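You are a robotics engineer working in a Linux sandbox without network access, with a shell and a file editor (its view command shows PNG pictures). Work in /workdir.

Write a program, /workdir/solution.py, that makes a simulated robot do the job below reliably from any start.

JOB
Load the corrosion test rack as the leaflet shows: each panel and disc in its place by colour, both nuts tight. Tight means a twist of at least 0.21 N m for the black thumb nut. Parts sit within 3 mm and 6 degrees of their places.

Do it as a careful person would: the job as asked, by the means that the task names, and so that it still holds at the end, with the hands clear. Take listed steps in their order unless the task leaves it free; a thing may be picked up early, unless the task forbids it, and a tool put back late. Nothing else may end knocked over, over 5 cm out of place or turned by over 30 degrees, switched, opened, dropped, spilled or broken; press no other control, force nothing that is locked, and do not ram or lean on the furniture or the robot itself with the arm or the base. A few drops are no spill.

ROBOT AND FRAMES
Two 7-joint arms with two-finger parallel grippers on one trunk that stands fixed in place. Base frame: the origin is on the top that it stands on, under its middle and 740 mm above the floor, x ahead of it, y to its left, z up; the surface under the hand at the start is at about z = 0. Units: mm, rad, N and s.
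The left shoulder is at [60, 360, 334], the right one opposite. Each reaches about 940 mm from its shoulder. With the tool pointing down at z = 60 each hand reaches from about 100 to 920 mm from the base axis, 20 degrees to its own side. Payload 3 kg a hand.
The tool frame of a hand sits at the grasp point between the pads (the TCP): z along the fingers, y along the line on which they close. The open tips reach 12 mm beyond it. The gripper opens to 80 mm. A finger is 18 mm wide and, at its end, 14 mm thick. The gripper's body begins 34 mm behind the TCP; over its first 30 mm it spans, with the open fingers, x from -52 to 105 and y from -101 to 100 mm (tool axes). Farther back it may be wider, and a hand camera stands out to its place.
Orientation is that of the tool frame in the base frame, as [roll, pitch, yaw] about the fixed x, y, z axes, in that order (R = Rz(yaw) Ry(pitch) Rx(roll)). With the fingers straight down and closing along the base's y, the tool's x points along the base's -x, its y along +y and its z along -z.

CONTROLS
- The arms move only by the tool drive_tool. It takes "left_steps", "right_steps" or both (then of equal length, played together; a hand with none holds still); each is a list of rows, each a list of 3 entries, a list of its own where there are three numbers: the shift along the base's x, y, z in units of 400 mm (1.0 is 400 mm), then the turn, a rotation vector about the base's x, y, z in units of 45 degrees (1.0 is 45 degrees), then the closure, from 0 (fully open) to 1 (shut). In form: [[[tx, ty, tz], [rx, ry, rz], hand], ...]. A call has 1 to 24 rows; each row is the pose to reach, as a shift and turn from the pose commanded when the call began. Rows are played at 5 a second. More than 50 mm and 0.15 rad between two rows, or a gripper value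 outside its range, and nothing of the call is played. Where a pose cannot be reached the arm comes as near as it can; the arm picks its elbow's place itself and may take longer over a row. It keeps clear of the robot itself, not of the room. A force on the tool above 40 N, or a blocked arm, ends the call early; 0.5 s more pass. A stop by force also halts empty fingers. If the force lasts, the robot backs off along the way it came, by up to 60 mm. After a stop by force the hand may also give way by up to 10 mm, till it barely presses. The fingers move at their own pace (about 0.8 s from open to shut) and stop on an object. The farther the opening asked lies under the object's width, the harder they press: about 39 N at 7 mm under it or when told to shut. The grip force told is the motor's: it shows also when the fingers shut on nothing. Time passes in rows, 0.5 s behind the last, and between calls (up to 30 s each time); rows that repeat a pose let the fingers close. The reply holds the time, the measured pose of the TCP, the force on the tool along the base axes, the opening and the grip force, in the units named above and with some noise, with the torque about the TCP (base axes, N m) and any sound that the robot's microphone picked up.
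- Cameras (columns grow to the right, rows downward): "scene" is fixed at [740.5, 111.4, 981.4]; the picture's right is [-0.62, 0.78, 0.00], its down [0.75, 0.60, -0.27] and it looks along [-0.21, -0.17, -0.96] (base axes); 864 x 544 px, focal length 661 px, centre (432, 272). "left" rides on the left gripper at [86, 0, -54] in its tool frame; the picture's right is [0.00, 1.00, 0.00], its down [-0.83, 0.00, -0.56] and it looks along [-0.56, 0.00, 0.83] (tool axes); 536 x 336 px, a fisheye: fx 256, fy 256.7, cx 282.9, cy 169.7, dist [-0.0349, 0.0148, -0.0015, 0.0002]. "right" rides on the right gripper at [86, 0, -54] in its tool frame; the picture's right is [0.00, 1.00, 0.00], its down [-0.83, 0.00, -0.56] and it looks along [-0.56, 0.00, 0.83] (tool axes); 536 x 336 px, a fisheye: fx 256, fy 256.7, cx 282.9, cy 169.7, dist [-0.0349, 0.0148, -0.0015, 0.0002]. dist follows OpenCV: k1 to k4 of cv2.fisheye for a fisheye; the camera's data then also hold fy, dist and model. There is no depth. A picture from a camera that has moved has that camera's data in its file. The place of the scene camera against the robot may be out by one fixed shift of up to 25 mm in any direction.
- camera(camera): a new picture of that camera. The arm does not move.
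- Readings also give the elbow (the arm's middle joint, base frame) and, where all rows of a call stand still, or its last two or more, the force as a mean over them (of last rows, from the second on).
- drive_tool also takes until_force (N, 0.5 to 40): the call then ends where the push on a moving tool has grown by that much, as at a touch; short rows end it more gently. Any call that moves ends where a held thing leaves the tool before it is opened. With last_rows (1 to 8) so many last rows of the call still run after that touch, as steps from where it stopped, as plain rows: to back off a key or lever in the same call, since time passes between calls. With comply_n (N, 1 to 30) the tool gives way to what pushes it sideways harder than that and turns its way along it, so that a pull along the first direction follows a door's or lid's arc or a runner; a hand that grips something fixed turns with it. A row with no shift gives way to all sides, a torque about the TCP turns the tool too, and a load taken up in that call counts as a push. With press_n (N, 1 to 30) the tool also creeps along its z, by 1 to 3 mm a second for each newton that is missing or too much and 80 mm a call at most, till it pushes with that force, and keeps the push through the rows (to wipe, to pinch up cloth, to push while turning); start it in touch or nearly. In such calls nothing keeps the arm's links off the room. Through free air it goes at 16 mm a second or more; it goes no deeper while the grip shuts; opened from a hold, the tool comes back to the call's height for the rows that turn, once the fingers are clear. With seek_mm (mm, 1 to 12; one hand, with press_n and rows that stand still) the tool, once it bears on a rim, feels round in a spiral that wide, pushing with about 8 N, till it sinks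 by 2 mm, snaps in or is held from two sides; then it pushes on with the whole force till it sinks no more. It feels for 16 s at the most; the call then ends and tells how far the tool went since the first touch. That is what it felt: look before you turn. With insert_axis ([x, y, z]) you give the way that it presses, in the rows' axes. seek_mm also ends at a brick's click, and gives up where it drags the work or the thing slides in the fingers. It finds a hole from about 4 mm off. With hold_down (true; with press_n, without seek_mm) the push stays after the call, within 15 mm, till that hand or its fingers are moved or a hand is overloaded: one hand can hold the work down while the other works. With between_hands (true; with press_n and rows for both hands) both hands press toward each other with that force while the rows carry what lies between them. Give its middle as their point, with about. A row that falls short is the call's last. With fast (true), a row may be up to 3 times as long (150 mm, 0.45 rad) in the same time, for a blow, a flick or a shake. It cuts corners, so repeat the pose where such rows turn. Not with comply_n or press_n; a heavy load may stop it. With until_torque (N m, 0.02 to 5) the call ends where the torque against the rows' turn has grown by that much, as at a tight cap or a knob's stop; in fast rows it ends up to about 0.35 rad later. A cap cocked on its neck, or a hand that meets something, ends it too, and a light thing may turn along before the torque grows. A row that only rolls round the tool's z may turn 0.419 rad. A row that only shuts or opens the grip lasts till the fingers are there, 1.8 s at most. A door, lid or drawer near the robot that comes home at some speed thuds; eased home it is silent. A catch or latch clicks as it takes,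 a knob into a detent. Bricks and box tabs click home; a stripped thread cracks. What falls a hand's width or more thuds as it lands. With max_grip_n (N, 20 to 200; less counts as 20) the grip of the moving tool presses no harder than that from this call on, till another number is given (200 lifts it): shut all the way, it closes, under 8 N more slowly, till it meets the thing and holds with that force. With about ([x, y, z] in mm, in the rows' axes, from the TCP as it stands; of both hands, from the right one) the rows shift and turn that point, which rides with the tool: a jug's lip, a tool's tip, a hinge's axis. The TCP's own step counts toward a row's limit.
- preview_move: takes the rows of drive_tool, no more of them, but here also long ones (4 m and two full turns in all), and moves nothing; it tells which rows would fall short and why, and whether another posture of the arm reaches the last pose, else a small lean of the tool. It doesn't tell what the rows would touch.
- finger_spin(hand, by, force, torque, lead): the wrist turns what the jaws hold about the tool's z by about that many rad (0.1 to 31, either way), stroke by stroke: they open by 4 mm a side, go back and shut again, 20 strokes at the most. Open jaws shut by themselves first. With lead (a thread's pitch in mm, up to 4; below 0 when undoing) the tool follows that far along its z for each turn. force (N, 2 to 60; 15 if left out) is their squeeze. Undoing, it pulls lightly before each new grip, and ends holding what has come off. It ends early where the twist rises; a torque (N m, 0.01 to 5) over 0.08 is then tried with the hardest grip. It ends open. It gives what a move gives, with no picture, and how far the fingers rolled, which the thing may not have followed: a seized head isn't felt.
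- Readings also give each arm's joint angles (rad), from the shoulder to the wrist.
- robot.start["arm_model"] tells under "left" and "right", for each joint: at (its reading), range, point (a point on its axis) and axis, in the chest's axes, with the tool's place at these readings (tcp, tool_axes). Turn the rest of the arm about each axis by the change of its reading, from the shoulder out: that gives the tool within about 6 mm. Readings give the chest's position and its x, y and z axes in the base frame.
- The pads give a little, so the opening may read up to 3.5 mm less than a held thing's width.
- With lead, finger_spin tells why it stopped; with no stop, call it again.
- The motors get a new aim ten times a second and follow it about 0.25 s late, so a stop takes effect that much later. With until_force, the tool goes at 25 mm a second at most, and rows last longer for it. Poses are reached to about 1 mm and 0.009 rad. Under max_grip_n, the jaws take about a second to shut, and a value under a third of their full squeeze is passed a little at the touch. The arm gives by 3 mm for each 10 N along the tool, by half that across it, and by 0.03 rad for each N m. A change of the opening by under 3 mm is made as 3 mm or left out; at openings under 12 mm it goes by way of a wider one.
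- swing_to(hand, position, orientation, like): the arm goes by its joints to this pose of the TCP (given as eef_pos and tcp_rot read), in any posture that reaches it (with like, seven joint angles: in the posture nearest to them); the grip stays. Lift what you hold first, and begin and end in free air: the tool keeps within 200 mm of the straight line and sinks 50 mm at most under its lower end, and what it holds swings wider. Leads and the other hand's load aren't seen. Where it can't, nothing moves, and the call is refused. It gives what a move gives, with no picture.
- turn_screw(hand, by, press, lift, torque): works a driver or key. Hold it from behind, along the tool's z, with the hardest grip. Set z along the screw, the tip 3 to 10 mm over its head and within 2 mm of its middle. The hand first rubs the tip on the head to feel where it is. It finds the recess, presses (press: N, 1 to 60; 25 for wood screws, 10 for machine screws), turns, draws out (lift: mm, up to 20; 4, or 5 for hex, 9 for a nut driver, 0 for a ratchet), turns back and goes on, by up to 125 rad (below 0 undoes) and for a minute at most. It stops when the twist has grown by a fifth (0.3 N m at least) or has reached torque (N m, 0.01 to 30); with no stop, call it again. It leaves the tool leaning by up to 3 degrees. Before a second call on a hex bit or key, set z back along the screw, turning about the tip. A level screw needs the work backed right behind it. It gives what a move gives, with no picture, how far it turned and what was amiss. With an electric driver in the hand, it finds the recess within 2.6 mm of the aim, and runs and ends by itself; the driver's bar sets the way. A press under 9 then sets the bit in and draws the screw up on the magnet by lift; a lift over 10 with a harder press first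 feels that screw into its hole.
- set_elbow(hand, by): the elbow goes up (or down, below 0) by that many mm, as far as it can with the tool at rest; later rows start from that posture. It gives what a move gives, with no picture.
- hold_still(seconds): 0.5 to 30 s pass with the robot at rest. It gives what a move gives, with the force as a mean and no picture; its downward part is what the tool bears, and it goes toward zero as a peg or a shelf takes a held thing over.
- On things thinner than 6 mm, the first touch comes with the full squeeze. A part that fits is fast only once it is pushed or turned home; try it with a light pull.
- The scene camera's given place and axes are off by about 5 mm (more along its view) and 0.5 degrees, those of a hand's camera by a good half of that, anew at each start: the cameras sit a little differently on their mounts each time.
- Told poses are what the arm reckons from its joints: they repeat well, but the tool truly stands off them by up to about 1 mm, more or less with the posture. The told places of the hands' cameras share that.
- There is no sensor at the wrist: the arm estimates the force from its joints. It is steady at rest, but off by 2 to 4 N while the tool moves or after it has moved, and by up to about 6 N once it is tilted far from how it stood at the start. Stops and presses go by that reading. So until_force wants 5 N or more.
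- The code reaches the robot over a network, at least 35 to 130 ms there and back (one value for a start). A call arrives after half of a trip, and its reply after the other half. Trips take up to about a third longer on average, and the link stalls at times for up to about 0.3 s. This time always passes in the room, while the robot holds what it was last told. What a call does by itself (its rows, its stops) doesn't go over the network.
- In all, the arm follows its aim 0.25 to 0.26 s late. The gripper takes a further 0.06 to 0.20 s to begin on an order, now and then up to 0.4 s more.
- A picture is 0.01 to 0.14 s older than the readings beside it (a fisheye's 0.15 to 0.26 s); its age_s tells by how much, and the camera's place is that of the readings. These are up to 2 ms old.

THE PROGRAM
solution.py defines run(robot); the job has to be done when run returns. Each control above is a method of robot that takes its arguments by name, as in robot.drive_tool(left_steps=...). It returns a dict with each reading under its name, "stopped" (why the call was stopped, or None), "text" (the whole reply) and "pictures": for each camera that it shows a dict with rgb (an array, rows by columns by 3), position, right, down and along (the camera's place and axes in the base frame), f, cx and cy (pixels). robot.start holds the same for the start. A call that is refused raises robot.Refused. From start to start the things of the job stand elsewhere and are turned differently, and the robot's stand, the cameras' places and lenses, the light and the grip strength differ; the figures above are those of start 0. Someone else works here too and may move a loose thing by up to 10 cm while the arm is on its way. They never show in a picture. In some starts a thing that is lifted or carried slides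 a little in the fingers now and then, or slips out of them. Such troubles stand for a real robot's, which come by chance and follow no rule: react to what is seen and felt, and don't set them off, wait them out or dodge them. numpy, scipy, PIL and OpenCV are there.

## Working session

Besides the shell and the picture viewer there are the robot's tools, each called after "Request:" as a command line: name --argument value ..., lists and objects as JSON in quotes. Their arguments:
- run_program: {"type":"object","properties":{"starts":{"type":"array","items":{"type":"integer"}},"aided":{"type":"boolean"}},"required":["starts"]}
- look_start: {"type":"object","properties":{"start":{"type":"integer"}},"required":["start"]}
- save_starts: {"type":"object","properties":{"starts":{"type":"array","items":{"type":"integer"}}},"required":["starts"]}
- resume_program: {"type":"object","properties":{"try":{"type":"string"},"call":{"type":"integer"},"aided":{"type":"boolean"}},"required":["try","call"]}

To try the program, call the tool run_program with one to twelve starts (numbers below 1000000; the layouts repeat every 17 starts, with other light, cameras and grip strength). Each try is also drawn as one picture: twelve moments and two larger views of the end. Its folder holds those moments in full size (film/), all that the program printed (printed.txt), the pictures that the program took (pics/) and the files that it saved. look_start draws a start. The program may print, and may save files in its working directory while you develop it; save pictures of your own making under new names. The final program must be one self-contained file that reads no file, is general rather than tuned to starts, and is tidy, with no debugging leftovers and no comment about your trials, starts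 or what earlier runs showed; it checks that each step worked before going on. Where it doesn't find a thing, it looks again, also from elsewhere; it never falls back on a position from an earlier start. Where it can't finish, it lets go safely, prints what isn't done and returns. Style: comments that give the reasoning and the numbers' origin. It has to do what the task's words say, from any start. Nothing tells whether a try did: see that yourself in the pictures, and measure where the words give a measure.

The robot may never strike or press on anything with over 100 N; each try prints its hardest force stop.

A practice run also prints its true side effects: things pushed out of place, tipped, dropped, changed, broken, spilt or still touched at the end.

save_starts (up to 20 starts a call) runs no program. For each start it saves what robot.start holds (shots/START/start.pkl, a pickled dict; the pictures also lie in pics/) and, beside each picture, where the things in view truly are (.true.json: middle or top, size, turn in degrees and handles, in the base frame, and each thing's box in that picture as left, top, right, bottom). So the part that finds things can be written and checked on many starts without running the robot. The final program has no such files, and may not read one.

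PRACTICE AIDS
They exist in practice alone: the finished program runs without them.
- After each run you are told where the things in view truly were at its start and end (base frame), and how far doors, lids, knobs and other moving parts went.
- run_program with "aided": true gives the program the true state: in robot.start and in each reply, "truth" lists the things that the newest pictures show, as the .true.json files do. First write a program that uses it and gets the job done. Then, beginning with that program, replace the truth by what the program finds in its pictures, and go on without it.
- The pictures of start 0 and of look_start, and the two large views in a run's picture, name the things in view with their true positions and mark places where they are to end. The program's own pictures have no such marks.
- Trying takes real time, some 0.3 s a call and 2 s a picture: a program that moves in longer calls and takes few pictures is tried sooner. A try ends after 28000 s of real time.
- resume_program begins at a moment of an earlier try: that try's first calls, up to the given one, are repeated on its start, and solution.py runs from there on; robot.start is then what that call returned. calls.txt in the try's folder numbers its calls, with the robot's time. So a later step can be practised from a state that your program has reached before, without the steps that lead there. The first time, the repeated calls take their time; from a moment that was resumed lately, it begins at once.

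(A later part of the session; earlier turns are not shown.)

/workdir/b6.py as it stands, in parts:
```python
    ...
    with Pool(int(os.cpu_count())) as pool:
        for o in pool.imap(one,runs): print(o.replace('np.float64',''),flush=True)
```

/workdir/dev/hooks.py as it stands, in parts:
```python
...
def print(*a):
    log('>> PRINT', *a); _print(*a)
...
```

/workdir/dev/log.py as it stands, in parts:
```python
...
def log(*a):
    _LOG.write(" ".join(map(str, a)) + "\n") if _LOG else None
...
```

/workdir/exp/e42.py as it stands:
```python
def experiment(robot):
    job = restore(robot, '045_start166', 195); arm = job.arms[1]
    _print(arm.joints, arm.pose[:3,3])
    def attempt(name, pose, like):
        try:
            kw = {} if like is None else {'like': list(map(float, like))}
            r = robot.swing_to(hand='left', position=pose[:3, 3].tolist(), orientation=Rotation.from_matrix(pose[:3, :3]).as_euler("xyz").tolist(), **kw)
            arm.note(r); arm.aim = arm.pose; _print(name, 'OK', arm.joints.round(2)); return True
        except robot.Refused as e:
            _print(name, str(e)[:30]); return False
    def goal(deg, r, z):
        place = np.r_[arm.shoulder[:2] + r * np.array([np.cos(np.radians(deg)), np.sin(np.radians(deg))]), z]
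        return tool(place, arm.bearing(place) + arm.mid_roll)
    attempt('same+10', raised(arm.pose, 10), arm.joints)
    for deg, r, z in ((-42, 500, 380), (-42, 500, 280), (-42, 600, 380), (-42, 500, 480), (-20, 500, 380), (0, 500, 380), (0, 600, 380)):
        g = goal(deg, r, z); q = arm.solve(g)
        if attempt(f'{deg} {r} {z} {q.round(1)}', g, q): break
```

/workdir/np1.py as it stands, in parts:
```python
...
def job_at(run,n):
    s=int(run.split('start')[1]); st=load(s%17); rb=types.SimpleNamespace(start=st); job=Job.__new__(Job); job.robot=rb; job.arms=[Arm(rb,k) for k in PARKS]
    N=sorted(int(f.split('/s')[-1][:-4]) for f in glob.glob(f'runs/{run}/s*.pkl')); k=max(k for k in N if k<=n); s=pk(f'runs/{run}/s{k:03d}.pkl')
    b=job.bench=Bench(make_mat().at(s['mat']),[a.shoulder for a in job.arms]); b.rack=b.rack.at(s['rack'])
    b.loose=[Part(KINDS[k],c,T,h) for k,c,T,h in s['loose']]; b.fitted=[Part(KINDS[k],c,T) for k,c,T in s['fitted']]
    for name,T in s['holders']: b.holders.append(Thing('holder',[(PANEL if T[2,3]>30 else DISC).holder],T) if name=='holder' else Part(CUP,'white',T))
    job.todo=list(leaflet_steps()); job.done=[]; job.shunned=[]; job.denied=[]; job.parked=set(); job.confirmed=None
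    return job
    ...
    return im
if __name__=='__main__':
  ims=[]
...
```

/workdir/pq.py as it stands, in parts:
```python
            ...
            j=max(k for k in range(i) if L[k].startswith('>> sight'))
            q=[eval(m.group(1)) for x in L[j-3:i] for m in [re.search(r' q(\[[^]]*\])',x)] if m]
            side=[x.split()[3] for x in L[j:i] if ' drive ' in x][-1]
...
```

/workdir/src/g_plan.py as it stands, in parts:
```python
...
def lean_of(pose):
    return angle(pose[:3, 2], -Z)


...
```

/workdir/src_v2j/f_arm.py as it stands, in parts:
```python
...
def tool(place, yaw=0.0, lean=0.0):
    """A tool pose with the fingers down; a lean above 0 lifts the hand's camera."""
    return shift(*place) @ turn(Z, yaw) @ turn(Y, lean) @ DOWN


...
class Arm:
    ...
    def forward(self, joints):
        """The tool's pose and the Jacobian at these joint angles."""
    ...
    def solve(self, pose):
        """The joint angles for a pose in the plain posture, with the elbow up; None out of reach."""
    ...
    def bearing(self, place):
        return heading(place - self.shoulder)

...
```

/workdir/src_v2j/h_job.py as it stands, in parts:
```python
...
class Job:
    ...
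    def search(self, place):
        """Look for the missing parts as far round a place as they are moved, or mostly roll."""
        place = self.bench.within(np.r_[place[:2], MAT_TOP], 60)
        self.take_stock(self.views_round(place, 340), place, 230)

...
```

```bash
cd /workdir && cat > sw.py <<'E'
from np1 import *
job=job_at('045_start166',195)
def rate(arm,a,b):
    Ts=[arm.forward(q)[0] for q in np.linspace(a,b,30)]; P=np.array([T[:3,3] for T in Ts]); d=P[-1]-P[0]
    t=np.clip((P-P[0])@d/(d@d),0,1); off=np.linalg.norm(P-P[0]-t[:,None]*d,axis=1).max()
    return dict(off=round(off),sink=round(min(P[0,2],P[-1,2])-P[:,2].min()),lean=(round(lean_of(Ts[0])),round(max(map(lean_of,Ts)))),dq=np.abs(np.subtract(a,b)).max().round(1))
if __name__=='__main__':
  arm=job.arms[1]; a=[2.18,-0.26,-1.27,2.23,2.62,-0.57,-3.53]
  for deg,r,z in ((-42, 500, 380), (-42, 500, 280), (-42, 600, 380), (-42, 500, 480), (-20, 500, 380), (0, 500, 380), (0, 600, 380)):
    place=np.r_[arm.shoulder[:2]+r*np.array([np.cos(np.radians(deg)),np.sin(np.radians(deg))]),z]
    print(deg,r,z,rate(arm,a,arm.solve(tool(place,arm.bearing(place)+arm.mid_roll))))
  out=[]
  for f in sorted(glob.glob('runs/0[234]*_*/log.txt')):
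    q={}
    for l in open(f):
        if 'swing_to REFUSED' in l and '166' not in f: print('REFUSED',f,l[:6],q)
        m=re.search(r' q(\[[^]]*\])',l)
        if m and l[0]=='#':
            s=l.split()[3]; new=eval(m.group(1))
            if l.split()[2]=='swing' and s in q: out.append((rate(job.arms[s=='l'],q[s],new),f.split('/')[1],s,q[s]))
            q[s]=new
  print(len(out))
  for key in ('off','sink','lean','dq'):
    for o in sorted(out,key=lambda o:-(o[0][key] if key!='lean' else o[0][key][1]))[:4]: print(key,o)
E
python3 sw.py | sed 's/np.float64//g'
```

```text
-42 500 380 {'off': 155, 'sink': 0, 'lean': (27, 66), 'dq': (2.7)}
-42 500 280 {'off': 171, 'sink': 0, 'lean': (27, 59), 'dq': (2.7)}
-42 600 380 {'off': 153, 'sink': 0, 'lean': (27, 68), 'dq': (2.8)}
-42 500 480 {'off': 154, 'sink': 0, 'lean': (27, 73), 'dq': (2.7)}
-20 500 380 {'off': 196, 'sink': 0, 'lean': (27, 66), 'dq': (2.7)}
0 500 380 {'off': 224, 'sink': 0, 'lean': (27, 66), 'dq': (2.7)}
0 600 380 {'off': 250, 'sink': 0, 'lean': (27, 68), 'dq': (2.8)}
REFUSED runs/027_start204/log.txt #574 s {'l': [1.9, -1.5, -1.4, 1.9, -1.2, 1.7, -1.3], 'r': [0.9, 1.1, 0.3, 0.4, -0.5, 1.8, -0.8]}
REFUSED runs/027_start204/log.txt #577 s {'l': [1.9, -1.5, -1.4, 1.9, -1.2, 1.7, -1.3], 'r': [0.9, 1.1, 0.3, 0.4, -0.5, 1.8, -0.8]}
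REFUSED runs/027_start204/log.txt #580 s {'l': [1.9, -1.5, -1.4, 1.9, -1.2, 1.7, -1.3], 'r': [0.9, 1.1, 0.3, 0.4, -0.5, 1.8, -0.8]}
REFUSED runs/027_start204/log.txt #583 s {'l': [1.9, -1.5, -1.4, 1.9, -1.2, 1.7, -1.3], 'r': [0.9, 1.1, 0.3, 0.4, -0.5, 1.8, -0.8]}
REFUSED runs/027_start204/log.txt #586 s {'l': [1.9, -1.5, -1.4, 1.9, -1.2, 1.7, -1.3], 'r': [0.9, 1.1, 0.3, 0.4, -0.5, 1.8, -0.8]}
REFUSED runs/027_start204/log.txt #589 s {'l': [1.9, -1.5, -1.4, 1.9, -1.2, 1.7, -1.3], 'r': [0.9, 1.1, 0.3, 0.4, -0.5, 1.8, -0.8]}
REFUSED runs/027_start204/log.txt #592 s {'l': [1.9, -1.5, -1.4, 1.9, -1.2, 1.7, -1.3], 'r': [0.9, 1.1, 0.3, 0.4, -0.5, 1.8, -0.8]}
REFUSED runs/027_start204/log.txt #595 s {'l': [1.9, -1.5, -1.4, 1.9, -1.2, 1.7, -1.3], 'r': [0.9, 1.1, 0.3, 0.4, -0.5, 1.8, -0.8]}
REFUSED runs/027_start204/log.txt #598 s {'l': [1.9, -1.5, -1.4, 1.9, -1.2, 1.7, -1.3], 'r': [0.9, 1.1, 0.3, 0.4, -0.5, 1.8, -0.8]}
REFUSED runs/027_start204/log.txt #601 s {'l': [1.9, -1.5, -1.4, 1.9, -1.2, 1.7, -1.3], 'r': [0.9, 1.1, 0.3, 0.4, -0.5, 1.8, -0.8]}
REFUSED runs/027_start204/log.txt #604 s {'l': [1.9, -1.5, -1.4, 1.9, -1.2, 1.7, -1.3], 'r': [0.9, 1.1, 0.3, 0.4, -0.5, 1.8, -0.8]}
REFUSED runs/027_start204/log.txt #607 s {'l': [1.9, -1.5, -1.4, 1.9, -1.2, 1.7, -1.3], 'r': [0.9, 1.1, 0.3, 0.4, -0.5, 1.8, -0.8]}
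REFUSED runs/027_start204/log.txt #610 s {'l': [1.9, -1.5, -1.4, 1.9, -1.2, 1.7, -1.3], 'r': [0.9, 1.1, 0.3, 0.4, -0.5, 1.8, -0.8]}
REFUSED runs/027_start204/log.txt #613 s {'l': [1.9, -1.5, -1.4, 1.9, -1.2, 1.7, -1.3], 'r': [0.9, 1.1, 0.3, 0.4, -0.5, 1.8, -0.8]}
REFUSED runs/027_start204/log.txt #616 s {'l': [1.9, -1.5, -1.4, 1.9, -1.2, 1.7, -1.3], 'r': [0.9, 1.1, 0.3, 0.4, -0.5, 1.8, -0.8]}
REFUSED runs/027_start204/log.txt #619 s {'l': [1.9, -1.5, -1.4, 1.9, -1.2, 1.7, -1.3], 'r': [0.9, 1.1, 0.3, 0.4, -0.5, 1.8, -0.8]}
REFUSED runs/027_start204/log.txt #622 s {'l': [1.9, -1.5, -1.4, 1.9, -1.2, 1.7, -1.3], 'r': [0.9, 1.1, 0.3, 0.4, -0.5, 1.8, -0.8]}
REFUSED runs/027_start204/log.txt #625 s {'l': [1.9, -1.5, -1.4, 1.9, -1.2, 1.7, -1.3], 'r': [0.9, 1.1, 0.3, 0.4, -0.5, 1.8, -0.8]}
REFUSED runs/027_start204/log.txt #628 s {'l': [1.9, -1.5, -1.4, 1.9, -1.2, 1.7, -1.3], 'r': [0.9, 1.1, 0.3, 0.4, -0.5, 1.8, -0.8]}
REFUSED runs/027_start204/log.txt #631 s {'l': [1.9, -1.5, -1.4, 1.9, -1.2, 1.7, -1.3], 'r': [0.9, 1.1, 0.3, 0.4, -0.5, 1.8, -0.8]}
REFUSED runs/027_start204/log.txt #634 s {'l': [1.9, -1.5, -1.4, 1.9, -1.2, 1.7, -1.3], 'r': [0.9, 1.1, 0.3, 0.4, -0.5, 1.8, -0.8]}
REFUSED runs/027_start204/log.txt #637 s {'l': [1.9, -1.5, -1.4, 1.9, -1.2, 1.7, -1.3], 'r': [0.9, 1.1, 0.3, 0.4, -0.5, 1.8, -0.8]}
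REFUSED runs/027_start204/log.txt #640 s {'l': [1.9, -1.5, -1.4, 1.9, -1.2, 1.7, -1.3], 'r': [0.9, 1.1, 0.3, 0.4, -0.5, 1.8, -0.8]}
REFUSED runs/027_start204/log.txt #643 s {'l': [1.9, -1.5, -1.4, 1.9, -1.2, 1.7, -1.3], 'r': [0.9, 1.1, 0.3, 0.4, -0.5, 1.8, -0.8]}
REFUSED runs/027_start204/log.txt #646 s {'l': [1.9, -1.5, -1.4, 1.9, -1.2, 1.7, -1.3], 'r': [0.9, 1.1, 0.3, 0.4, -0.5, 1.8, -0.8]}
REFUSED runs/027_start204/log.txt #649 s {'l': [1.9, -1.5, -1.4, 1.9, -1.2, 1.7, -1.3], 'r': [0.9, 1.1, 0.3, 0.4, -0.5, 1.8, -0.8]}
REFUSED runs/027_start204/log.txt #652 s {'l': [1.9, -1.5, -1.4, 1.9, -1.2, 1.7, -1.3], 'r': [0.9, 1.1, 0.3, 0.4, -0.5, 1.8, -0.8]}
REFUSED runs/027_start204/log.txt #655 s {'l': [1.9, -1.5, -1.4, 1.9, -1.2, 1.7, -1.3], 'r': [0.9, 1.1, 0.3, 0.4, -0.5, 1.8, -0.8]}
REFUSED runs/027_start204/log.txt #658 s {'l': [1.9, -1.5, -1.4, 1.9, -1.2, 1.7, -1.3], 'r': [0.9, 1.1, 0.3, 0.4, -0.5, 1.8, -0.8]}
REFUSED runs/027_start204/log.txt #661 s {'l': [1.9, -1.5, -1.4, 1.9, -1.2, 1.7, -1.3], 'r': [0.9, 1.1, 0.3, 0.4, -0.5, 1.8, -0.8]}
REFUSED runs/027_start204/log.txt #664 s {'l': [1.9, -1.5, -1.4, 1.9, -1.2, 1.7, -1.3], 'r': [0.9, 1.1, 0.3, 0.4, -0.5, 1.8, -0.8]}
REFUSED runs/027_start204/log.txt #667 s {'l': [1.9, -1.5, -1.4, 1.9, -1.2, 1.7, -1.3], 'r': [0.9, 1.1, 0.3, 0.4, -0.5, 1.8, -0.8]}
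REFUSED runs/027_start204/log.txt #670 s {'l': [1.9, -1.5, -1.4, 1.9, -1.2, 1.7, -1.3], 'r': [0.9, 1.1, 0.3, 0.4, -0.5, 1.8, -0.8]}
REFUSED runs/027_start204/log.txt #673 s {'l': [1.9, -1.5, -1.4, 1.9, -1.2, 1.7, -1.3], 'r': [0.9, 1.1, 0.3, 0.4, -0.5, 1.8, -0.8]}
REFUSED runs/027_start204/log.txt #676 s {'l': [1.9, -1.5, -1.4, 1.9, -1.2, 1.7, -1.3], 'r': [0.9, 1.1, 0.3, 0.4, -0.5, 1.8, -0.8]}
REFUSED runs/027_start204/log.txt #679 s {'l': [1.9, -1.5, -1.4, 1.9, -1.2, 1.7, -1.3], 'r': [0.9, 1.1, 0.3, 0.4, -0.5, 1.8, -0.8]}
REFUSED runs/027_start204/log.txt #682 s {'l': [1.9, -1.5, -1.4, 1.9, -1.2, 1.7, -1.3], 'r': [0.9, 1.1, 0.3, 0.4, -0.5, 1.8, -0.8]}
REFUSED runs/027_start204/log.txt #685 s {'l': [1.9, -1.5, -1.4, 1.9, -1.2, 1.7, -1.3], 'r': [0.9, 1.1, 0.3, 0.4, -0.5, 1.8, -0.8]}
REFUSED runs/027_start204/log.txt #688 s {'l': [1.9, -1.5, -1.4, 1.9, -1.2, 1.7, -1.3], 'r': [0.9, 1.1, 0.3, 0.4, -0.5, 1.8, -0.8]}
REFUSED runs/027_start204/log.txt #691 s {'l': [1.9, -1.5, -1.4, 1.9, -1.2, 1.7, -1.3], 'r': [0.9, 1.1, 0.3, 0.4, -0.5, 1.8, -0.8]}
REFUSED runs/027_start204/log.txt #694 s {'l': [1.9, -1.5, -1.4, 1.9, -1.2, 1.7, -1.3], 'r': [0.9, 1.1, 0.3, 0.4, -0.5, 1.8, -0.8]}
REFUSED runs/027_start204/log.txt #697 s {'l': [1.9, -1.5, -1.4, 1.9, -1.2, 1.7, -1.3], 'r': [0.9, 1.1, 0.3, 0.4, -0.5, 1.8, -0.8]}
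REFUSED runs/027_start204/log.txt #700 s {'l': [1.9, -1.5, -1.4, 1.9, -1.2, 1.7, -1.3], 'r': [0.9, 1.1, 0.3, 0.4, -0.5, 1.8, -0.8]}
REFUSED runs/027_start204/log.txt #703 s {'l': [1.9, -1.5, -1.4, 1.9, -1.2, 1.7, -1.3], 'r': [0.9, 1.1, 0.3, 0.4, -0.5, 1.8, -0.8]}
REFUSED runs/027_start204/log.txt #706 s {'l': [1.9, -1.5, -1.4, 1.9, -1.2, 1.7, -1.3], 'r': [0.9, 1.1, 0.3, 0.4, -0.5, 1.8, -0.8]}
REFUSED runs/027_start204/log.txt #709 s {'l': [1.9, -1.5, -1.4, 1.9, -1.2, 1.7, -1.3], 'r': [0.9, 1.1, 0.3, 0.4, -0.5, 1.8, -0.8]}
REFUSED runs/027_start204/log.txt #1014  {'l': [1.9, -1.7, -1.4, 2.0, -1.4, 1.7, -1.3], 'r': [0.8, 1.2, 0.4, 0.5, -0.6, 1.8, -0.8]}
REFUSED runs/027_start204/log.txt #1017  {'l': [1.9, -1.7, -1.4, 2.0, -1.4, 1.7, -1.3], 'r': [0.8, 1.2, 0.4, 0.5, -0.6, 1.8, -0.8]}
REFUSED runs/027_start204/log.txt #1020  {'l': [1.9, -1.7, -1.4, 2.0, -1.4, 1.7, -1.3], 'r': [0.8, 1.2, 0.4, 0.5, -0.6, 1.8, -0.8]}
REFUSED runs/027_start204/log.txt #1023  {'l': [1.9, -1.7, -1.4, 2.0, -1.4, 1.7, -1.3], 'r': [0.8, 1.2, 0.4, 0.5, -0.6, 1.8, -0.8]}
REFUSED runs/027_start204/log.txt #1026  {'l': [1.9, -1.7, -1.4, 2.0, -1.4, 1.7, -1.3], 'r': [0.8, 1.2, 0.4, 0.5, -0.6, 1.8, -0.8]}
REFUSED runs/027_start204/log.txt #1029  {'l': [1.9, -1.7, -1.4, 2.0, -1.4, 1.7, -1.3], 'r': [0.8, 1.2, 0.4, 0.5, -0.6, 1.8, -0.8]}
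REFUSED runs/027_start204/log.txt #1032  {'l': [1.9, -1.7, -1.4, 2.0, -1.4, 1.7, -1.3], 'r': [0.8, 1.2, 0.4, 0.5, -0.6, 1.8, -0.8]}
REFUSED runs/027_start204/log.txt #1035  {'l': [1.9, -1.7, -1.4, 2.0, -1.4, 1.7, -1.3], 'r': [0.8, 1.2, 0.4, 0.5, -0.6, 1.8, -0.8]}
REFUSED runs/027_start204/log.txt #1038  {'l': [1.9, -1.7, -1.4, 2.0, -1.4, 1.7, -1.3], 'r': [0.8, 1.2, 0.4, 0.5, -0.6, 1.8, -0.8]}
REFUSED runs/027_start204/log.txt #1041  {'l': [1.9, -1.7, -1.4, 2.0, -1.4, 1.7, -1.3], 'r': [0.8, 1.2, 0.4, 0.5, -0.6, 1.8, -0.8]}
REFUSED runs/027_start204/log.txt #1044  {'l': [1.9, -1.7, -1.4, 2.0, -1.4, 1.7, -1.3], 'r': [0.8, 1.2, 0.4, 0.5, -0.6, 1.8, -0.8]}
REFUSED runs/027_start204/log.txt #1047  {'l': [1.9, -1.7, -1.4, 2.0, -1.4, 1.7, -1.3], 'r': [0.8, 1.2, 0.4, 0.5, -0.6, 1.8, -0.8]}
REFUSED runs/027_start204/log.txt #1050  {'l': [1.9, -1.7, -1.4, 2.0, -1.4, 1.7, -1.3], 'r': [0.8, 1.2, 0.4, 0.5, -0.6, 1.8, -0.8]}
REFUSED runs/027_start204/log.txt #1053  {'l': [1.9, -1.7, -1.4, 2.0, -1.4, 1.7, -1.3], 'r': [0.8, 1.2, 0.4, 0.5, -0.6, 1.8, -0.8]}
REFUSED runs/027_start204/log.txt #1056  {'l': [1.9, -1.7, -1.4, 2.0, -1.4, 1.7, -1.3], 'r': [0.8, 1.2, 0.4, 0.5, -0.6, 1.8, -0.8]}
REFUSED runs/027_start204/log.txt #1059  {'l': [1.9, -1.7, -1.4, 2.0, -1.4, 1.7, -1.3], 'r': [0.8, 1.2, 0.4, 0.5, -0.6, 1.8, -0.8]}
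REFUSED runs/027_start204/log.txt #1062  {'l': [1.9, -1.7, -1.4, 2.0, -1.4, 1.7, -1.3], 'r': [0.8, 1.2, 0.4, 0.5, -0.6, 1.8, -0.8]}
REFUSED runs/027_start204/log.txt #1065  {'l': [1.9, -1.7, -1.4, 2.0, -1.4, 1.7, -1.3], 'r': [0.8, 1.2, 0.4, 0.5, -0.6, 1.8, -0.8]}
REFUSED runs/027_start204/log.txt #1068  {'l': [1.9, -1.7, -1.4, 2.0, -1.4, 1.7, -1.3], 'r': [0.8, 1.2, 0.4, 0.5, -0.6, 1.8, -0.8]}
REFUSED runs/027_start204/log.txt #1071  {'l': [1.9, -1.7, -1.4, 2.0, -1.4, 1.7, -1.3], 'r': [0.8, 1.2, 0.4, 0.5, -0.6, 1.8, -0.8]}
REFUSED runs/027_start204/log.txt #1074  {'l': [1.9, -1.7, -1.4, 2.0, -1.4, 1.7, -1.3], 'r': [0.8, 1.2, 0.4, 0.5, -0.6, 1.8, -0.8]}
REFUSED runs/027_start204/log.txt #1077  {'l': [1.9, -1.7, -1.4, 2.0, -1.4, 1.7, -1.3], 'r': [0.8, 1.2, 0.4, 0.5, -0.6, 1.8, -0.8]}
REFUSED runs/027_start204/log.txt #1080  {'l': [1.9, -1.7, -1.4, 2.0, -1.4, 1.7, -1.3], 'r': [0.8, 1.2, 0.4, 0.5, -0.6, 1.8, -0.8]}
REFUSED runs/027_start204/log.txt #1083  {'l': [1.9, -1.7, -1.4, 2.0, -1.4, 1.7, -1.3], 'r': [0.8, 1.2, 0.4, 0.5, -0.6, 1.8, -0.8]}
REFUSED runs/027_start204/log.txt #1086  {'l': [1.9, -1.7, -1.4, 2.0, -1.4, 1.7, -1.3], 'r': [0.8, 1.2, 0.4, 0.5, -0.6, 1.8, -0.8]}
REFUSED runs/027_start204/log.txt #1089  {'l': [1.9, -1.7, -1.4, 2.0, -1.4, 1.7, -1.3], 'r': [0.8, 1.2, 0.4, 0.5, -0.6, 1.8, -0.8]}
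REFUSED runs/027_start204/log.txt #1092  {'l': [1.9, -1.7, -1.4, 2.0, -1.4, 1.7, -1.3], 'r': [0.8, 1.2, 0.4, 0.5, -0.6, 1.8, -0.8]}
REFUSED runs/027_start204/log.txt #1095  {'l': [1.9, -1.7, -1.4, 2.0, -1.4, 1.7, -1.3], 'r': [0.8, 1.2, 0.4, 0.5, -0.6, 1.8, -0.8]}
REFUSED runs/027_start204/log.txt #1098  {'l': [1.9, -1.7, -1.4, 2.0, -1.4, 1.7, -1.3], 'r': [0.8, 1.2, 0.4, 0.5, -0.6, 1.8, -0.8]}
REFUSED runs/027_start204/log.txt #1101  {'l': [1.9, -1.7, -1.4, 2.0, -1.4, 1.7, -1.3], 'r': [0.8, 1.2, 0.4, 0.5, -0.6, 1.8, -0.8]}
REFUSED runs/027_start204/log.txt #1104  {'l': [1.9, -1.7, -1.4, 2.0, -1.4, 1.7, -1.3], 'r': [0.8, 1.2, 0.4, 0.5, -0.6, 1.8, -0.8]}
REFUSED runs/027_start204/log.txt #1107  {'l': [1.9, -1.7, -1.4, 2.0, -1.4, 1.7, -1.3], 'r': [0.8, 1.2, 0.4, 0.5, -0.6, 1.8, -0.8]}
REFUSED runs/027_start204/log.txt #1110  {'l': [1.9, -1.7, -1.4, 2.0, -1.4, 1.7, -1.3], 'r': [0.8, 1.2, 0.4, 0.5, -0.6, 1.8, -0.8]}
REFUSED runs/027_start204/log.txt #1113  {'l': [1.9, -1.7, -1.4, 2.0, -1.4, 1.7, -1.3], 'r': [0.8, 1.2, 0.4, 0.5, -0.6, 1.8, -0.8]}
REFUSED runs/027_start204/log.txt #1116  {'l': [1.9, -1.7, -1.4, 2.0, -1.4, 1.7, -1.3], 'r': [0.8, 1.2, 0.4, 0.5, -0.6, 1.8, -0.8]}
REFUSED runs/027_start204/log.txt #1119  {'l': [1.9, -1.7, -1.4, 2.0, -1.4, 1.7, -1.3], 'r': [0.8, 1.2, 0.4, 0.5, -0.6, 1.8, -0.8]}
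REFUSED runs/027_start204/log.txt #1122  {'l': [1.9, -1.7, -1.4, 2.0, -1.4, 1.7, -1.3], 'r': [0.8, 1.2, 0.4, 0.5, -0.6, 1.8, -0.8]}
REFUSED runs/027_start204/log.txt #1125  {'l': [1.9, -1.7, -1.4, 2.0, -1.4, 1.7, -1.3], 'r': [0.8, 1.2, 0.4, 0.5, -0.6, 1.8, -0.8]}
REFUSED runs/027_start204/log.txt #1128  {'l': [1.9, -1.7, -1.4, 2.0, -1.4, 1.7, -1.3], 'r': [0.8, 1.2, 0.4, 0.5, -0.6, 1.8, -0.8]}
REFUSED runs/027_start204/log.txt #1131  {'l': [1.9, -1.7, -1.4, 2.0, -1.4, 1.7, -1.3], 'r': [0.8, 1.2, 0.4, 0.5, -0.6, 1.8, -0.8]}
REFUSED runs/027_start204/log.txt #1134  {'l': [1.9, -1.7, -1.4, 2.0, -1.4, 1.7, -1.3], 'r': [0.8, 1.2, 0.4, 0.5, -0.6, 1.8, -0.8]}
REFUSED runs/027_start204/log.txt #1137  {'l': [1.9, -1.7, -1.4, 2.0, -1.4, 1.7, -1.3], 'r': [0.8, 1.2, 0.4, 0.5, -0.6, 1.8, -0.8]}
REFUSED runs/027_start204/log.txt #1140  {'l': [1.9, -1.7, -1.4, 2.0, -1.4, 1.7, -1.3], 'r': [0.8, 1.2, 0.4, 0.5, -0.6, 1.8, -0.8]}
REFUSED runs/027_start204/log.txt #1143  {'l': [1.9, -1.7, -1.4, 2.0, -1.4, 1.7, -1.3], 'r': [0.8, 1.2, 0.4, 0.5, -0.6, 1.8, -0.8]}
REFUSED runs/027_start204/log.txt #1146  {'l': [1.9, -1.7, -1.4, 2.0, -1.4, 1.7, -1.3], 'r': [0.8, 1.2, 0.4, 0.5, -0.6, 1.8, -0.8]}
REFUSED runs/027_start204/log.txt #1149  {'l': [1.9, -1.7, -1.4, 2.0, -1.4, 1.7, -1.3], 'r': [0.8, 1.2, 0.4, 0.5, -0.6, 1.8, -0.8]}
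REFUSED runs/027_start204/log.txt #1152  {'l': [1.9, -1.7, -1.4, 2.0, -1.4, 1.7, -1.3], 'r': [0.8, 1.2, 0.4, 0.5, -0.6, 1.8, -0.8]}
REFUSED runs/027_start204/log.txt #1155  {'l': [1.9, -1.7, -1.4, 2.0, -1.4, 1.7, -1.3], 'r': [0.8, 1.2, 0.4, 0.5, -0.6, 1.8, -0.8]}
REFUSED runs/027_start204/log.txt #1158  {'l': [1.9, -1.7, -1.4, 2.0, -1.4, 1.7, -1.3], 'r': [0.8, 1.2, 0.4, 0.5, -0.6, 1.8, -0.8]}
REFUSED runs/027_start204/log.txt #1161  {'l': [1.9, -1.7, -1.4, 2.0, -1.4, 1.7, -1.3], 'r': [0.8, 1.2, 0.4, 0.5, -0.6, 1.8, -0.8]}
REFUSED runs/027_start204/log.txt #1164  {'l': [1.9, -1.7, -1.4, 2.0, -1.4, 1.7, -1.3], 'r': [0.8, 1.2, 0.4, 0.5, -0.6, 1.8, -0.8]}
REFUSED runs/027_start204/log.txt #1167  {'l': [1.9, -1.7, -1.4, 2.0, -1.4, 1.7, -1.3], 'r': [0.8, 1.2, 0.4, 0.5, -0.6, 1.8, -0.8]}
REFUSED runs/027_start204/log.txt #1170  {'l': [1.9, -1.7, -1.4, 2.0, -1.4, 1.7, -1.3], 'r': [0.8, 1.2, 0.4, 0.5, -0.6, 1.8, -0.8]}
REFUSED runs/027_start204/log.txt #1173  {'l': [1.9, -1.7, -1.4, 2.0, -1.4, 1.7, -1.3], 'r': [0.8, 1.2, 0.4, 0.5, -0.6, 1.8, -0.8]}
REFUSED runs/027_start204/log.txt #1176  {'l': [1.9, -1.7, -1.4, 2.0, -1.4, 1.7, -1.3], 'r': [0.8, 1.2, 0.4, 0.5, -0.6, 1.8, -0.8]}
REFUSED runs/027_start204/log.txt #1179  {'l': [1.9, -1.7, -1.4, 2.0, -1.4, 1.7, -1.3], 'r': [0.8, 1.2, 0.4, 0.5, -0.6, 1.8, -0.8]}
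REFUSED runs/027_start204/log.txt #1182  {'l': [1.9, -1.7, -1.4, 2.0, -1.4, 1.7, -1.3], 'r': [0.8, 1.2, 0.4, 0.5, -0.6, 1.8, -0.8]}
REFUSED runs/027_start204/log.txt #1185  {'l': [1.9, -1.7, -1.4, 2.0, -1.4, 1.7, -1.3], 'r': [0.8, 1.2, 0.4, 0.5, -0.6, 1.8, -0.8]}
REFUSED runs/027_start204/log.txt #1188  {'l': [1.9, -1.7, -1.4, 2.0, -1.4, 1.7, -1.3], 'r': [0.8, 1.2, 0.4, 0.5, -0.6, 1.8, -0.8]}
REFUSED runs/027_start204/log.txt #1194  {'l': [1.1, -0.7, -1.3, 2.6, -0.6, 0.7, -0.8], 'r': [0.8, 1.2, 0.4, 0.5, -0.6, 1.8, -0.8]}
160
off ({'off': 318, 'sink': 0, 'lean': (42, 93), 'dq': (2.4)}, '045_start166', 'l', [1.8, -0.9, -1.6, 2.0, 2.5, -0.6, -1.9])
off ({'off': 207, 'sink': 183, 'lean': (4, 28), 'dq': (3.1)}, '026_start114', 'r', [-2.9, 0.8, 2.5, 2.6, -0.5, 1.2, -0.1])
off ({'off': 207, 'sink': 183, 'lean': (4, 28), 'dq': (3.1)}, '038_start121', 'r', [-2.9, 0.8, 2.5, 2.6, -0.5, 1.2, -0.0])
off ({'off': 199, 'sink': 170, 'lean': (3, 28), 'dq': (3.0)}, '041_start148', 'r', [-2.8, 0.8, 2.4, 2.6, -0.5, 1.2, -0.0])
sink ({'off': 207, 'sink': 183, 'lean': (4, 28), 'dq': (3.1)}, '026_start114', 'r', [-2.9, 0.8, 2.5, 2.6, -0.5, 1.2, -0.1])
sink ({'off': 207, 'sink': 183, 'lean': (4, 28), 'dq': (3.1)}, '038_start121', 'r', [-2.9, 0.8, 2.5, 2.6, -0.5, 1.2, -0.0])
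sink ({'off': 196, 'sink': 183, 'lean': (4, 28), 'dq': (2.6)}, '038_start129', 'r', [-2.9, 0.8, 2.5, 2.6, -0.5, 1.2, -0.0])
sink ({'off': 199, 'sink': 170, 'lean': (3, 28), 'dq': (3.0)}, '041_start148', 'r', [-2.8, 0.8, 2.4, 2.6, -0.5, 1.2, -0.0])
lean ({'off': 318, 'sink': 0, 'lean': (42, 93), 'dq': (2.4)}, '045_start166', 'l', [1.8, -0.9, -1.6, 2.0, 2.5, -0.6, -1.9])
lean ({'off': 134, 'sink': 0, 'lean': (20, 67), 'dq': (2.8)}, '027_start208', 'r', [-0.8, -0.4, 1.2, 2.4, -2.8, -0.6, 1.7])
lean ({'off': 183, 'sink': 0, 'lean': (21, 63), 'dq': (2.9)}, '026_start110', 'r', [-0.5, -0.4, 0.1, 2.6, -2.9, -0.6, 2.1])
lean ({'off': 130, 'sink': 0, 'lean': (21, 63), 'dq': (2.6)}, '038_start124', 'r', [-0.9, -0.2, 1.3, 2.3, -2.6, -0.6, 0.7])
dq ({'off': 207, 'sink': 183, 'lean': (4, 28), 'dq': (3.1)}, '026_start114', 'r', [-2.9, 0.8, 2.5, 2.6, -0.5, 1.2, -0.1])
dq ({'off': 207, 'sink': 183, 'lean': (4, 28), 'dq': (3.1)}, '038_start121', 'r', [-2.9, 0.8, 2.5, 2.6, -0.5, 1.2, -0.0])
dq ({'off': 195, 'sink': 164, 'lean': (3, 28), 'dq': (3.0)}, '023_start92', 'r', [-2.8, 0.8, 2.4, 2.6, -0.5, 1.2, -0.0])
dq ({'off': 184, 'sink': 0, 'lean': (22, 62), 'dq': (3.0)}, '026_start111', 'r', [-0.4, -0.4, 0.0, 2.6, -2.9, -0.6, 2.1])
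```

```bash
cd /workdir && wc -l src/*.py && cat src/f_arm.py
```

```text
   232 src/a_geometry.py
   229 src/b_kit.py
   218 src/c_view.py
   106 src/d_fit.py
   277 src/e_find.py
   203 src/f_arm.py
   209 src/g_plan.py
   784 src/h_job.py
  2258 total


# ---------------------------------------------------------------- the arms

DOWN = np.diag([-1.0, 1, -1, 1])
FULL_GAP = 80.0
WRIST = (0, 0, -210)    # in the tool's frame
STRETCHED = 0.6         # the elbow's angle from which bending it less gains hardly any reach


def tool(place, yaw=0.0, lean=0.0):
    """A tool pose with the fingers down; a lean above 0 lifts the hand's camera."""
    return shift(*place) @ turn(Z, yaw) @ turn(Y, lean) @ DOWN


def steps_between(A, B, mm, rad):
    twist = twist_to(A, B)
    n = 1 + int(0.999 * max(np.linalg.norm(twist[:3]) / mm, np.linalg.norm(twist[3:]) / rad))
    return [nudge(A, twist * k / n) for k in range(1, n + 1)]


class Arm:
    def __init__(self, robot, side):
        self.robot, self.side = robot, side
        self.note(robot.start)
        self.aim = self.pose
        self.opening = min(self.gap, FULL_GAP)
        self.mount, self.cast = np.eye(4), 0.0      # what the survey finds out about the hand's camera
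        self.held = None    # the part between the fingers, in the tool's frame
        self.width = 0.0    # and the jaws' opening on it
        model = robot.start["arm_model"][side]
        chest = shift(*robot.start["chest position"])
        chest[:3, :3] = np.array(robot.start["chest axes"]).T
        self.zero, self.limits = np.array(model["at"]), np.array(model["range"])
        self.pivots, self.axes = apply(chest, model["point"]), unit(model["axis"]) @ chest[:3, :3].T
        self.tool_at_zero = self.pose
        self.shoulder = self.pivots[1]
        self.other_shoulder = self.shoulder * [1, -1, 1]
        self.camera = inv(self.pose) @ View(robot.start["pictures"][side]).told
        # With the tool down, this yaw against the arm's own heading is the middle of the last joint's range.
        self.mid_roll = 0.0
        self.mid_roll = self.posture(self.pose)[6] + np.degrees(self.limits[6].mean() - self.zero[6]) * self.axes[6, 2]

    def note(self, reply):
        self.reply = reply
        self.pose = shift(*reply[self.side + "_eef_pos"])
        self.pose[:3, :3] = Rotation.from_euler("xyz", reply[self.side + "_tcp_rot"]).as_matrix()
        self.gap = reply[self.side + "_finger_gap"]
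        self.joints = np.array(reply[self.side + "_joint angles"])
        self.elbow = np.array(reply[self.side + "_elbow"])
        self.torque = reply[self.side + "_torque"][2]

    @property
    def bulk(self):
        """Points on the hand and on what it holds, in the tool's frame."""
        return BULK if self.held is None else np.vstack([BULK, self.held.rim()])

    def lowest(self, pose):
        return apply(pose, self.bulk)[:, 2].min()

    # ---- reach

    def forward(self, joints):
        """The tool's pose and the Jacobian at these joint angles."""
        T, pivots, axes = np.eye(4), [], []
        turns = Rotation.from_rotvec(self.axes * (joints - self.zero)[:, None]).as_matrix()
        for pivot, axis, R in zip(self.pivots, self.axes, turns):
            pivots.append(apply(T, pivot))
            axes.append(T[:3, :3] @ axis)
            link = shift(*(pivot - R @ pivot))
            link[:3, :3] = R
            T = T @ link
        T = T @ self.tool_at_zero
        return T, np.vstack([np.cross(axes, T[:3, 3] - np.array(pivots)).T, np.array(axes).T])

    def solve(self, pose):
        """The joint angles for a pose in the plain posture, with the elbow up; None out of reach."""
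        joints, scale = self.zero.copy(), np.array([1, 1, 1, 300, 300, 300.0])
        here, there = self.posture(self.tool_at_zero), self.posture(pose)
        joints[6] += np.radians(there[6] - here[6]) * self.axes[6, 2]
        joints[0] += np.radians(self.bearing(there[:3]) - self.bearing(here[:3])) * self.axes[0, 2]
        for _ in range(25):
            T, J = self.forward(joints)
            miss, J = twist_to(T, pose) * scale, J * scale[:, None]
            if np.linalg.norm(miss) < 1.0:
                return joints
            back = J.T @ inv(J @ J.T + 100 * np.eye(6))
            elbow_up = -0.3 * joints * np.eye(7)[2]
            step = back @ (miss - J @ elbow_up) + elbow_up
            joints = joints + step * min(1, 0.5 / np.abs(step).max())
            joints[3] = max(joints[3], STRETCHED)
        return None

    def room(self, pose):
        """How far (rad) the nearest joint is from its limit at a pose; the elbow also from being stretched."""
        # The robot keeps the wrist this far from its own shoulder, and from the other arm's upright part.
        wrist = apply(pose, WRIST)
        crowded = np.linalg.norm(wrist - self.shoulder) < 285 or np.linalg.norm((wrist - self.other_shoulder)[:2]) < 220
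        joints = None if crowded else self.solve(pose)
        if joints is None:
            return -1.0
        return min((joints - self.limits[:, 0]).min(), (self.limits[:, 1] - joints).min(), joints[3] - STRETCHED)

    def bearing(self, place):
        return heading(place - self.shoulder)

    def posture(self, pose):
        """A pose as its place, its lean (a rotation vector) and its roll from the middle of the wrist's range."""
        lean = unit(np.cross(-Z, pose[:3, 2])) * np.radians(angle(-Z, pose[:3, 2]))
        yaw = heading(-Rotation.from_rotvec(-lean).apply(pose[:3, 0]))
        return np.r_[pose[:3, 3], lean, (yaw - self.bearing(pose[:3, 3]) - self.mid_roll + 180) % 360 - 180]

    def course(self, goal, height):
        """Poses from here to goal that keep the hand and what it holds above height on the way.

        The roll goes the way that the wrist can, and the hand keeps 280 mm from the shoulder,
        about where the folded elbow meets its limit.
        """
        a, b = self.posture(self.aim), self.posture(goal)
        nearest = min(280, *(np.linalg.norm((p[:3] - self.shoulder)[:2]) for p in (a, b)))
        legs = int(np.ceil(np.abs((b - a) / [110, 110, 110, 0.35, 0.35, 0.35, 20]).max() + 1e-6))
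        poses = []
        for p in np.linspace(a, b, legs + 1):
            out = p[:2] - self.shoulder[:2]
            p[:2] = self.shoulder[:2] + unit(out) * max(np.linalg.norm(out), nearest)
            pose = nudge(tool(p[:3], p[6] + self.mid_roll + self.bearing(p[:3])), np.r_[0, 0, 0, p[3:6]])
            poses.append(raised(pose, max(0, height - self.lowest(pose))))
        return poses + [goal]

    def reaches(self, poses):
        """Whether the robot itself finds that the hand can go through these poses."""
        with suppress(self.robot.Refused):
            reply = self.robot.preview_move(**{self.side + "_steps": self.rows(poses[-24:])})
            return "fall short" not in reply["text"]
        return False

    # ---- motion

    def rows(self, poses):
        rows, last = [], np.zeros(3)
        for pose in poses:
            step, rotation = np.split(twist_to(self.aim, pose), 2)
            # Beyond half a turn the rotation vector has to go on growing instead of jumping round.
            last = min(rotation, rotation - 2 * np.pi * unit(rotation), key=lambda r: np.linalg.norm(r - last))
            rows.append([(step / 400).tolist(), (last / (np.pi / 4)).tolist(), float(1 - self.opening / FULL_GAP)])
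        return rows

    def drive(self, poses, **options):
        """Play up to 24 poses as rows, and tell whether the hand was stopped short."""
        try:
            self.note(self.robot.drive_tool(**{self.side + "_steps": self.rows(poses)}, **options))
        except self.robot.Refused:
            return True
        stopped = bool(self.reply["stopped"]) or "out of reach" in self.reply["text"]
        # Rows count from the commanded pose, which isn't told. The measured one scatters
        # by 1 mm round it, so it corrects the reckoning only a little, unless that is lost.
        off = twist_to(poses[-1], self.pose)
        lost = stopped or np.linalg.norm(off[:3]) > 3 or np.linalg.norm(off[3:]) > 0.03
        self.aim = self.pose if lost else nudge(poses[-1], 0.3 * off)
        return stopped

    def move(self, *poses, pace=40.0, **options):
        """Go straight through the poses, pace mm a row, and rest for a row; tells whether that was stopped."""
        rows = [row for A, B in zip([self.aim, *poses], poses) for row in steps_between(A, B, pace, 0.13)]
        if len(rows) < 24:
            return self.drive(rows + rows[-1:], **options)
        return self.drive(rows[:23], **options) or self.move(*rows[23:], pace=pace, **options)

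    def jaws(self, opening, **options):
        self.opening = float(np.clip(opening, 0, FULL_GAP))
        return self.drive([self.aim], **options)

    def unroll(self):
        """Roll the tool till the last joint is in the middle of its range, which may be the longer way round."""
        roll = np.degrees(self.limits[6].mean() - self.joints[6]) * (self.axes[6] @ self.tool_at_zero[:3, 2])
        self.move(self.aim @ turn(Z, roll / 2), self.aim @ turn(Z, roll))

    def tuck(self):
        """Raise the elbow if it has swung out sideways, where it could meet the furniture."""
        sideways = unit(np.cross(Z, apply(self.pose, WRIST) - self.shoulder))
        if abs((self.elbow - self.shoulder) @ sideways) > 80:
            self.note(self.robot.set_elbow(hand=self.side, by=300))

    @property
    def wound(self):
        """Whether the arm has twisted itself, as it does where the tool comes into line with the forearm."""
        return abs(self.joints[4]) > 1.7 or abs(self.joints[2]) > 1.3

    def swing(self, pose):
        """Go to a pose by the joints and end in the plain posture, if the robot finds a way."""
        plain = self.solve(pose)
        with suppress(self.robot.Refused):
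            self.note(self.robot.swing_to(hand=self.side, position=pose[:3, 3].tolist(),
                                          orientation=Rotation.from_matrix(pose[:3, :3]).as_euler("xyz").tolist(),
                                          like=(self.zero if plain is None else plain).tolist()))
            self.aim = self.pose

    def look(self):
        """A picture of the hand's camera; the arm has by then crept on, as the camera's place tells."""
        view = View(self.robot.camera(camera=self.side)["pictures"][self.side], self.mount, self.cast)
        self.pose = view.told @ inv(self.camera)
        view.hand = [PALM.at(self.pose), make_fingers(self.gap).at(self.pose)]
        return view
```

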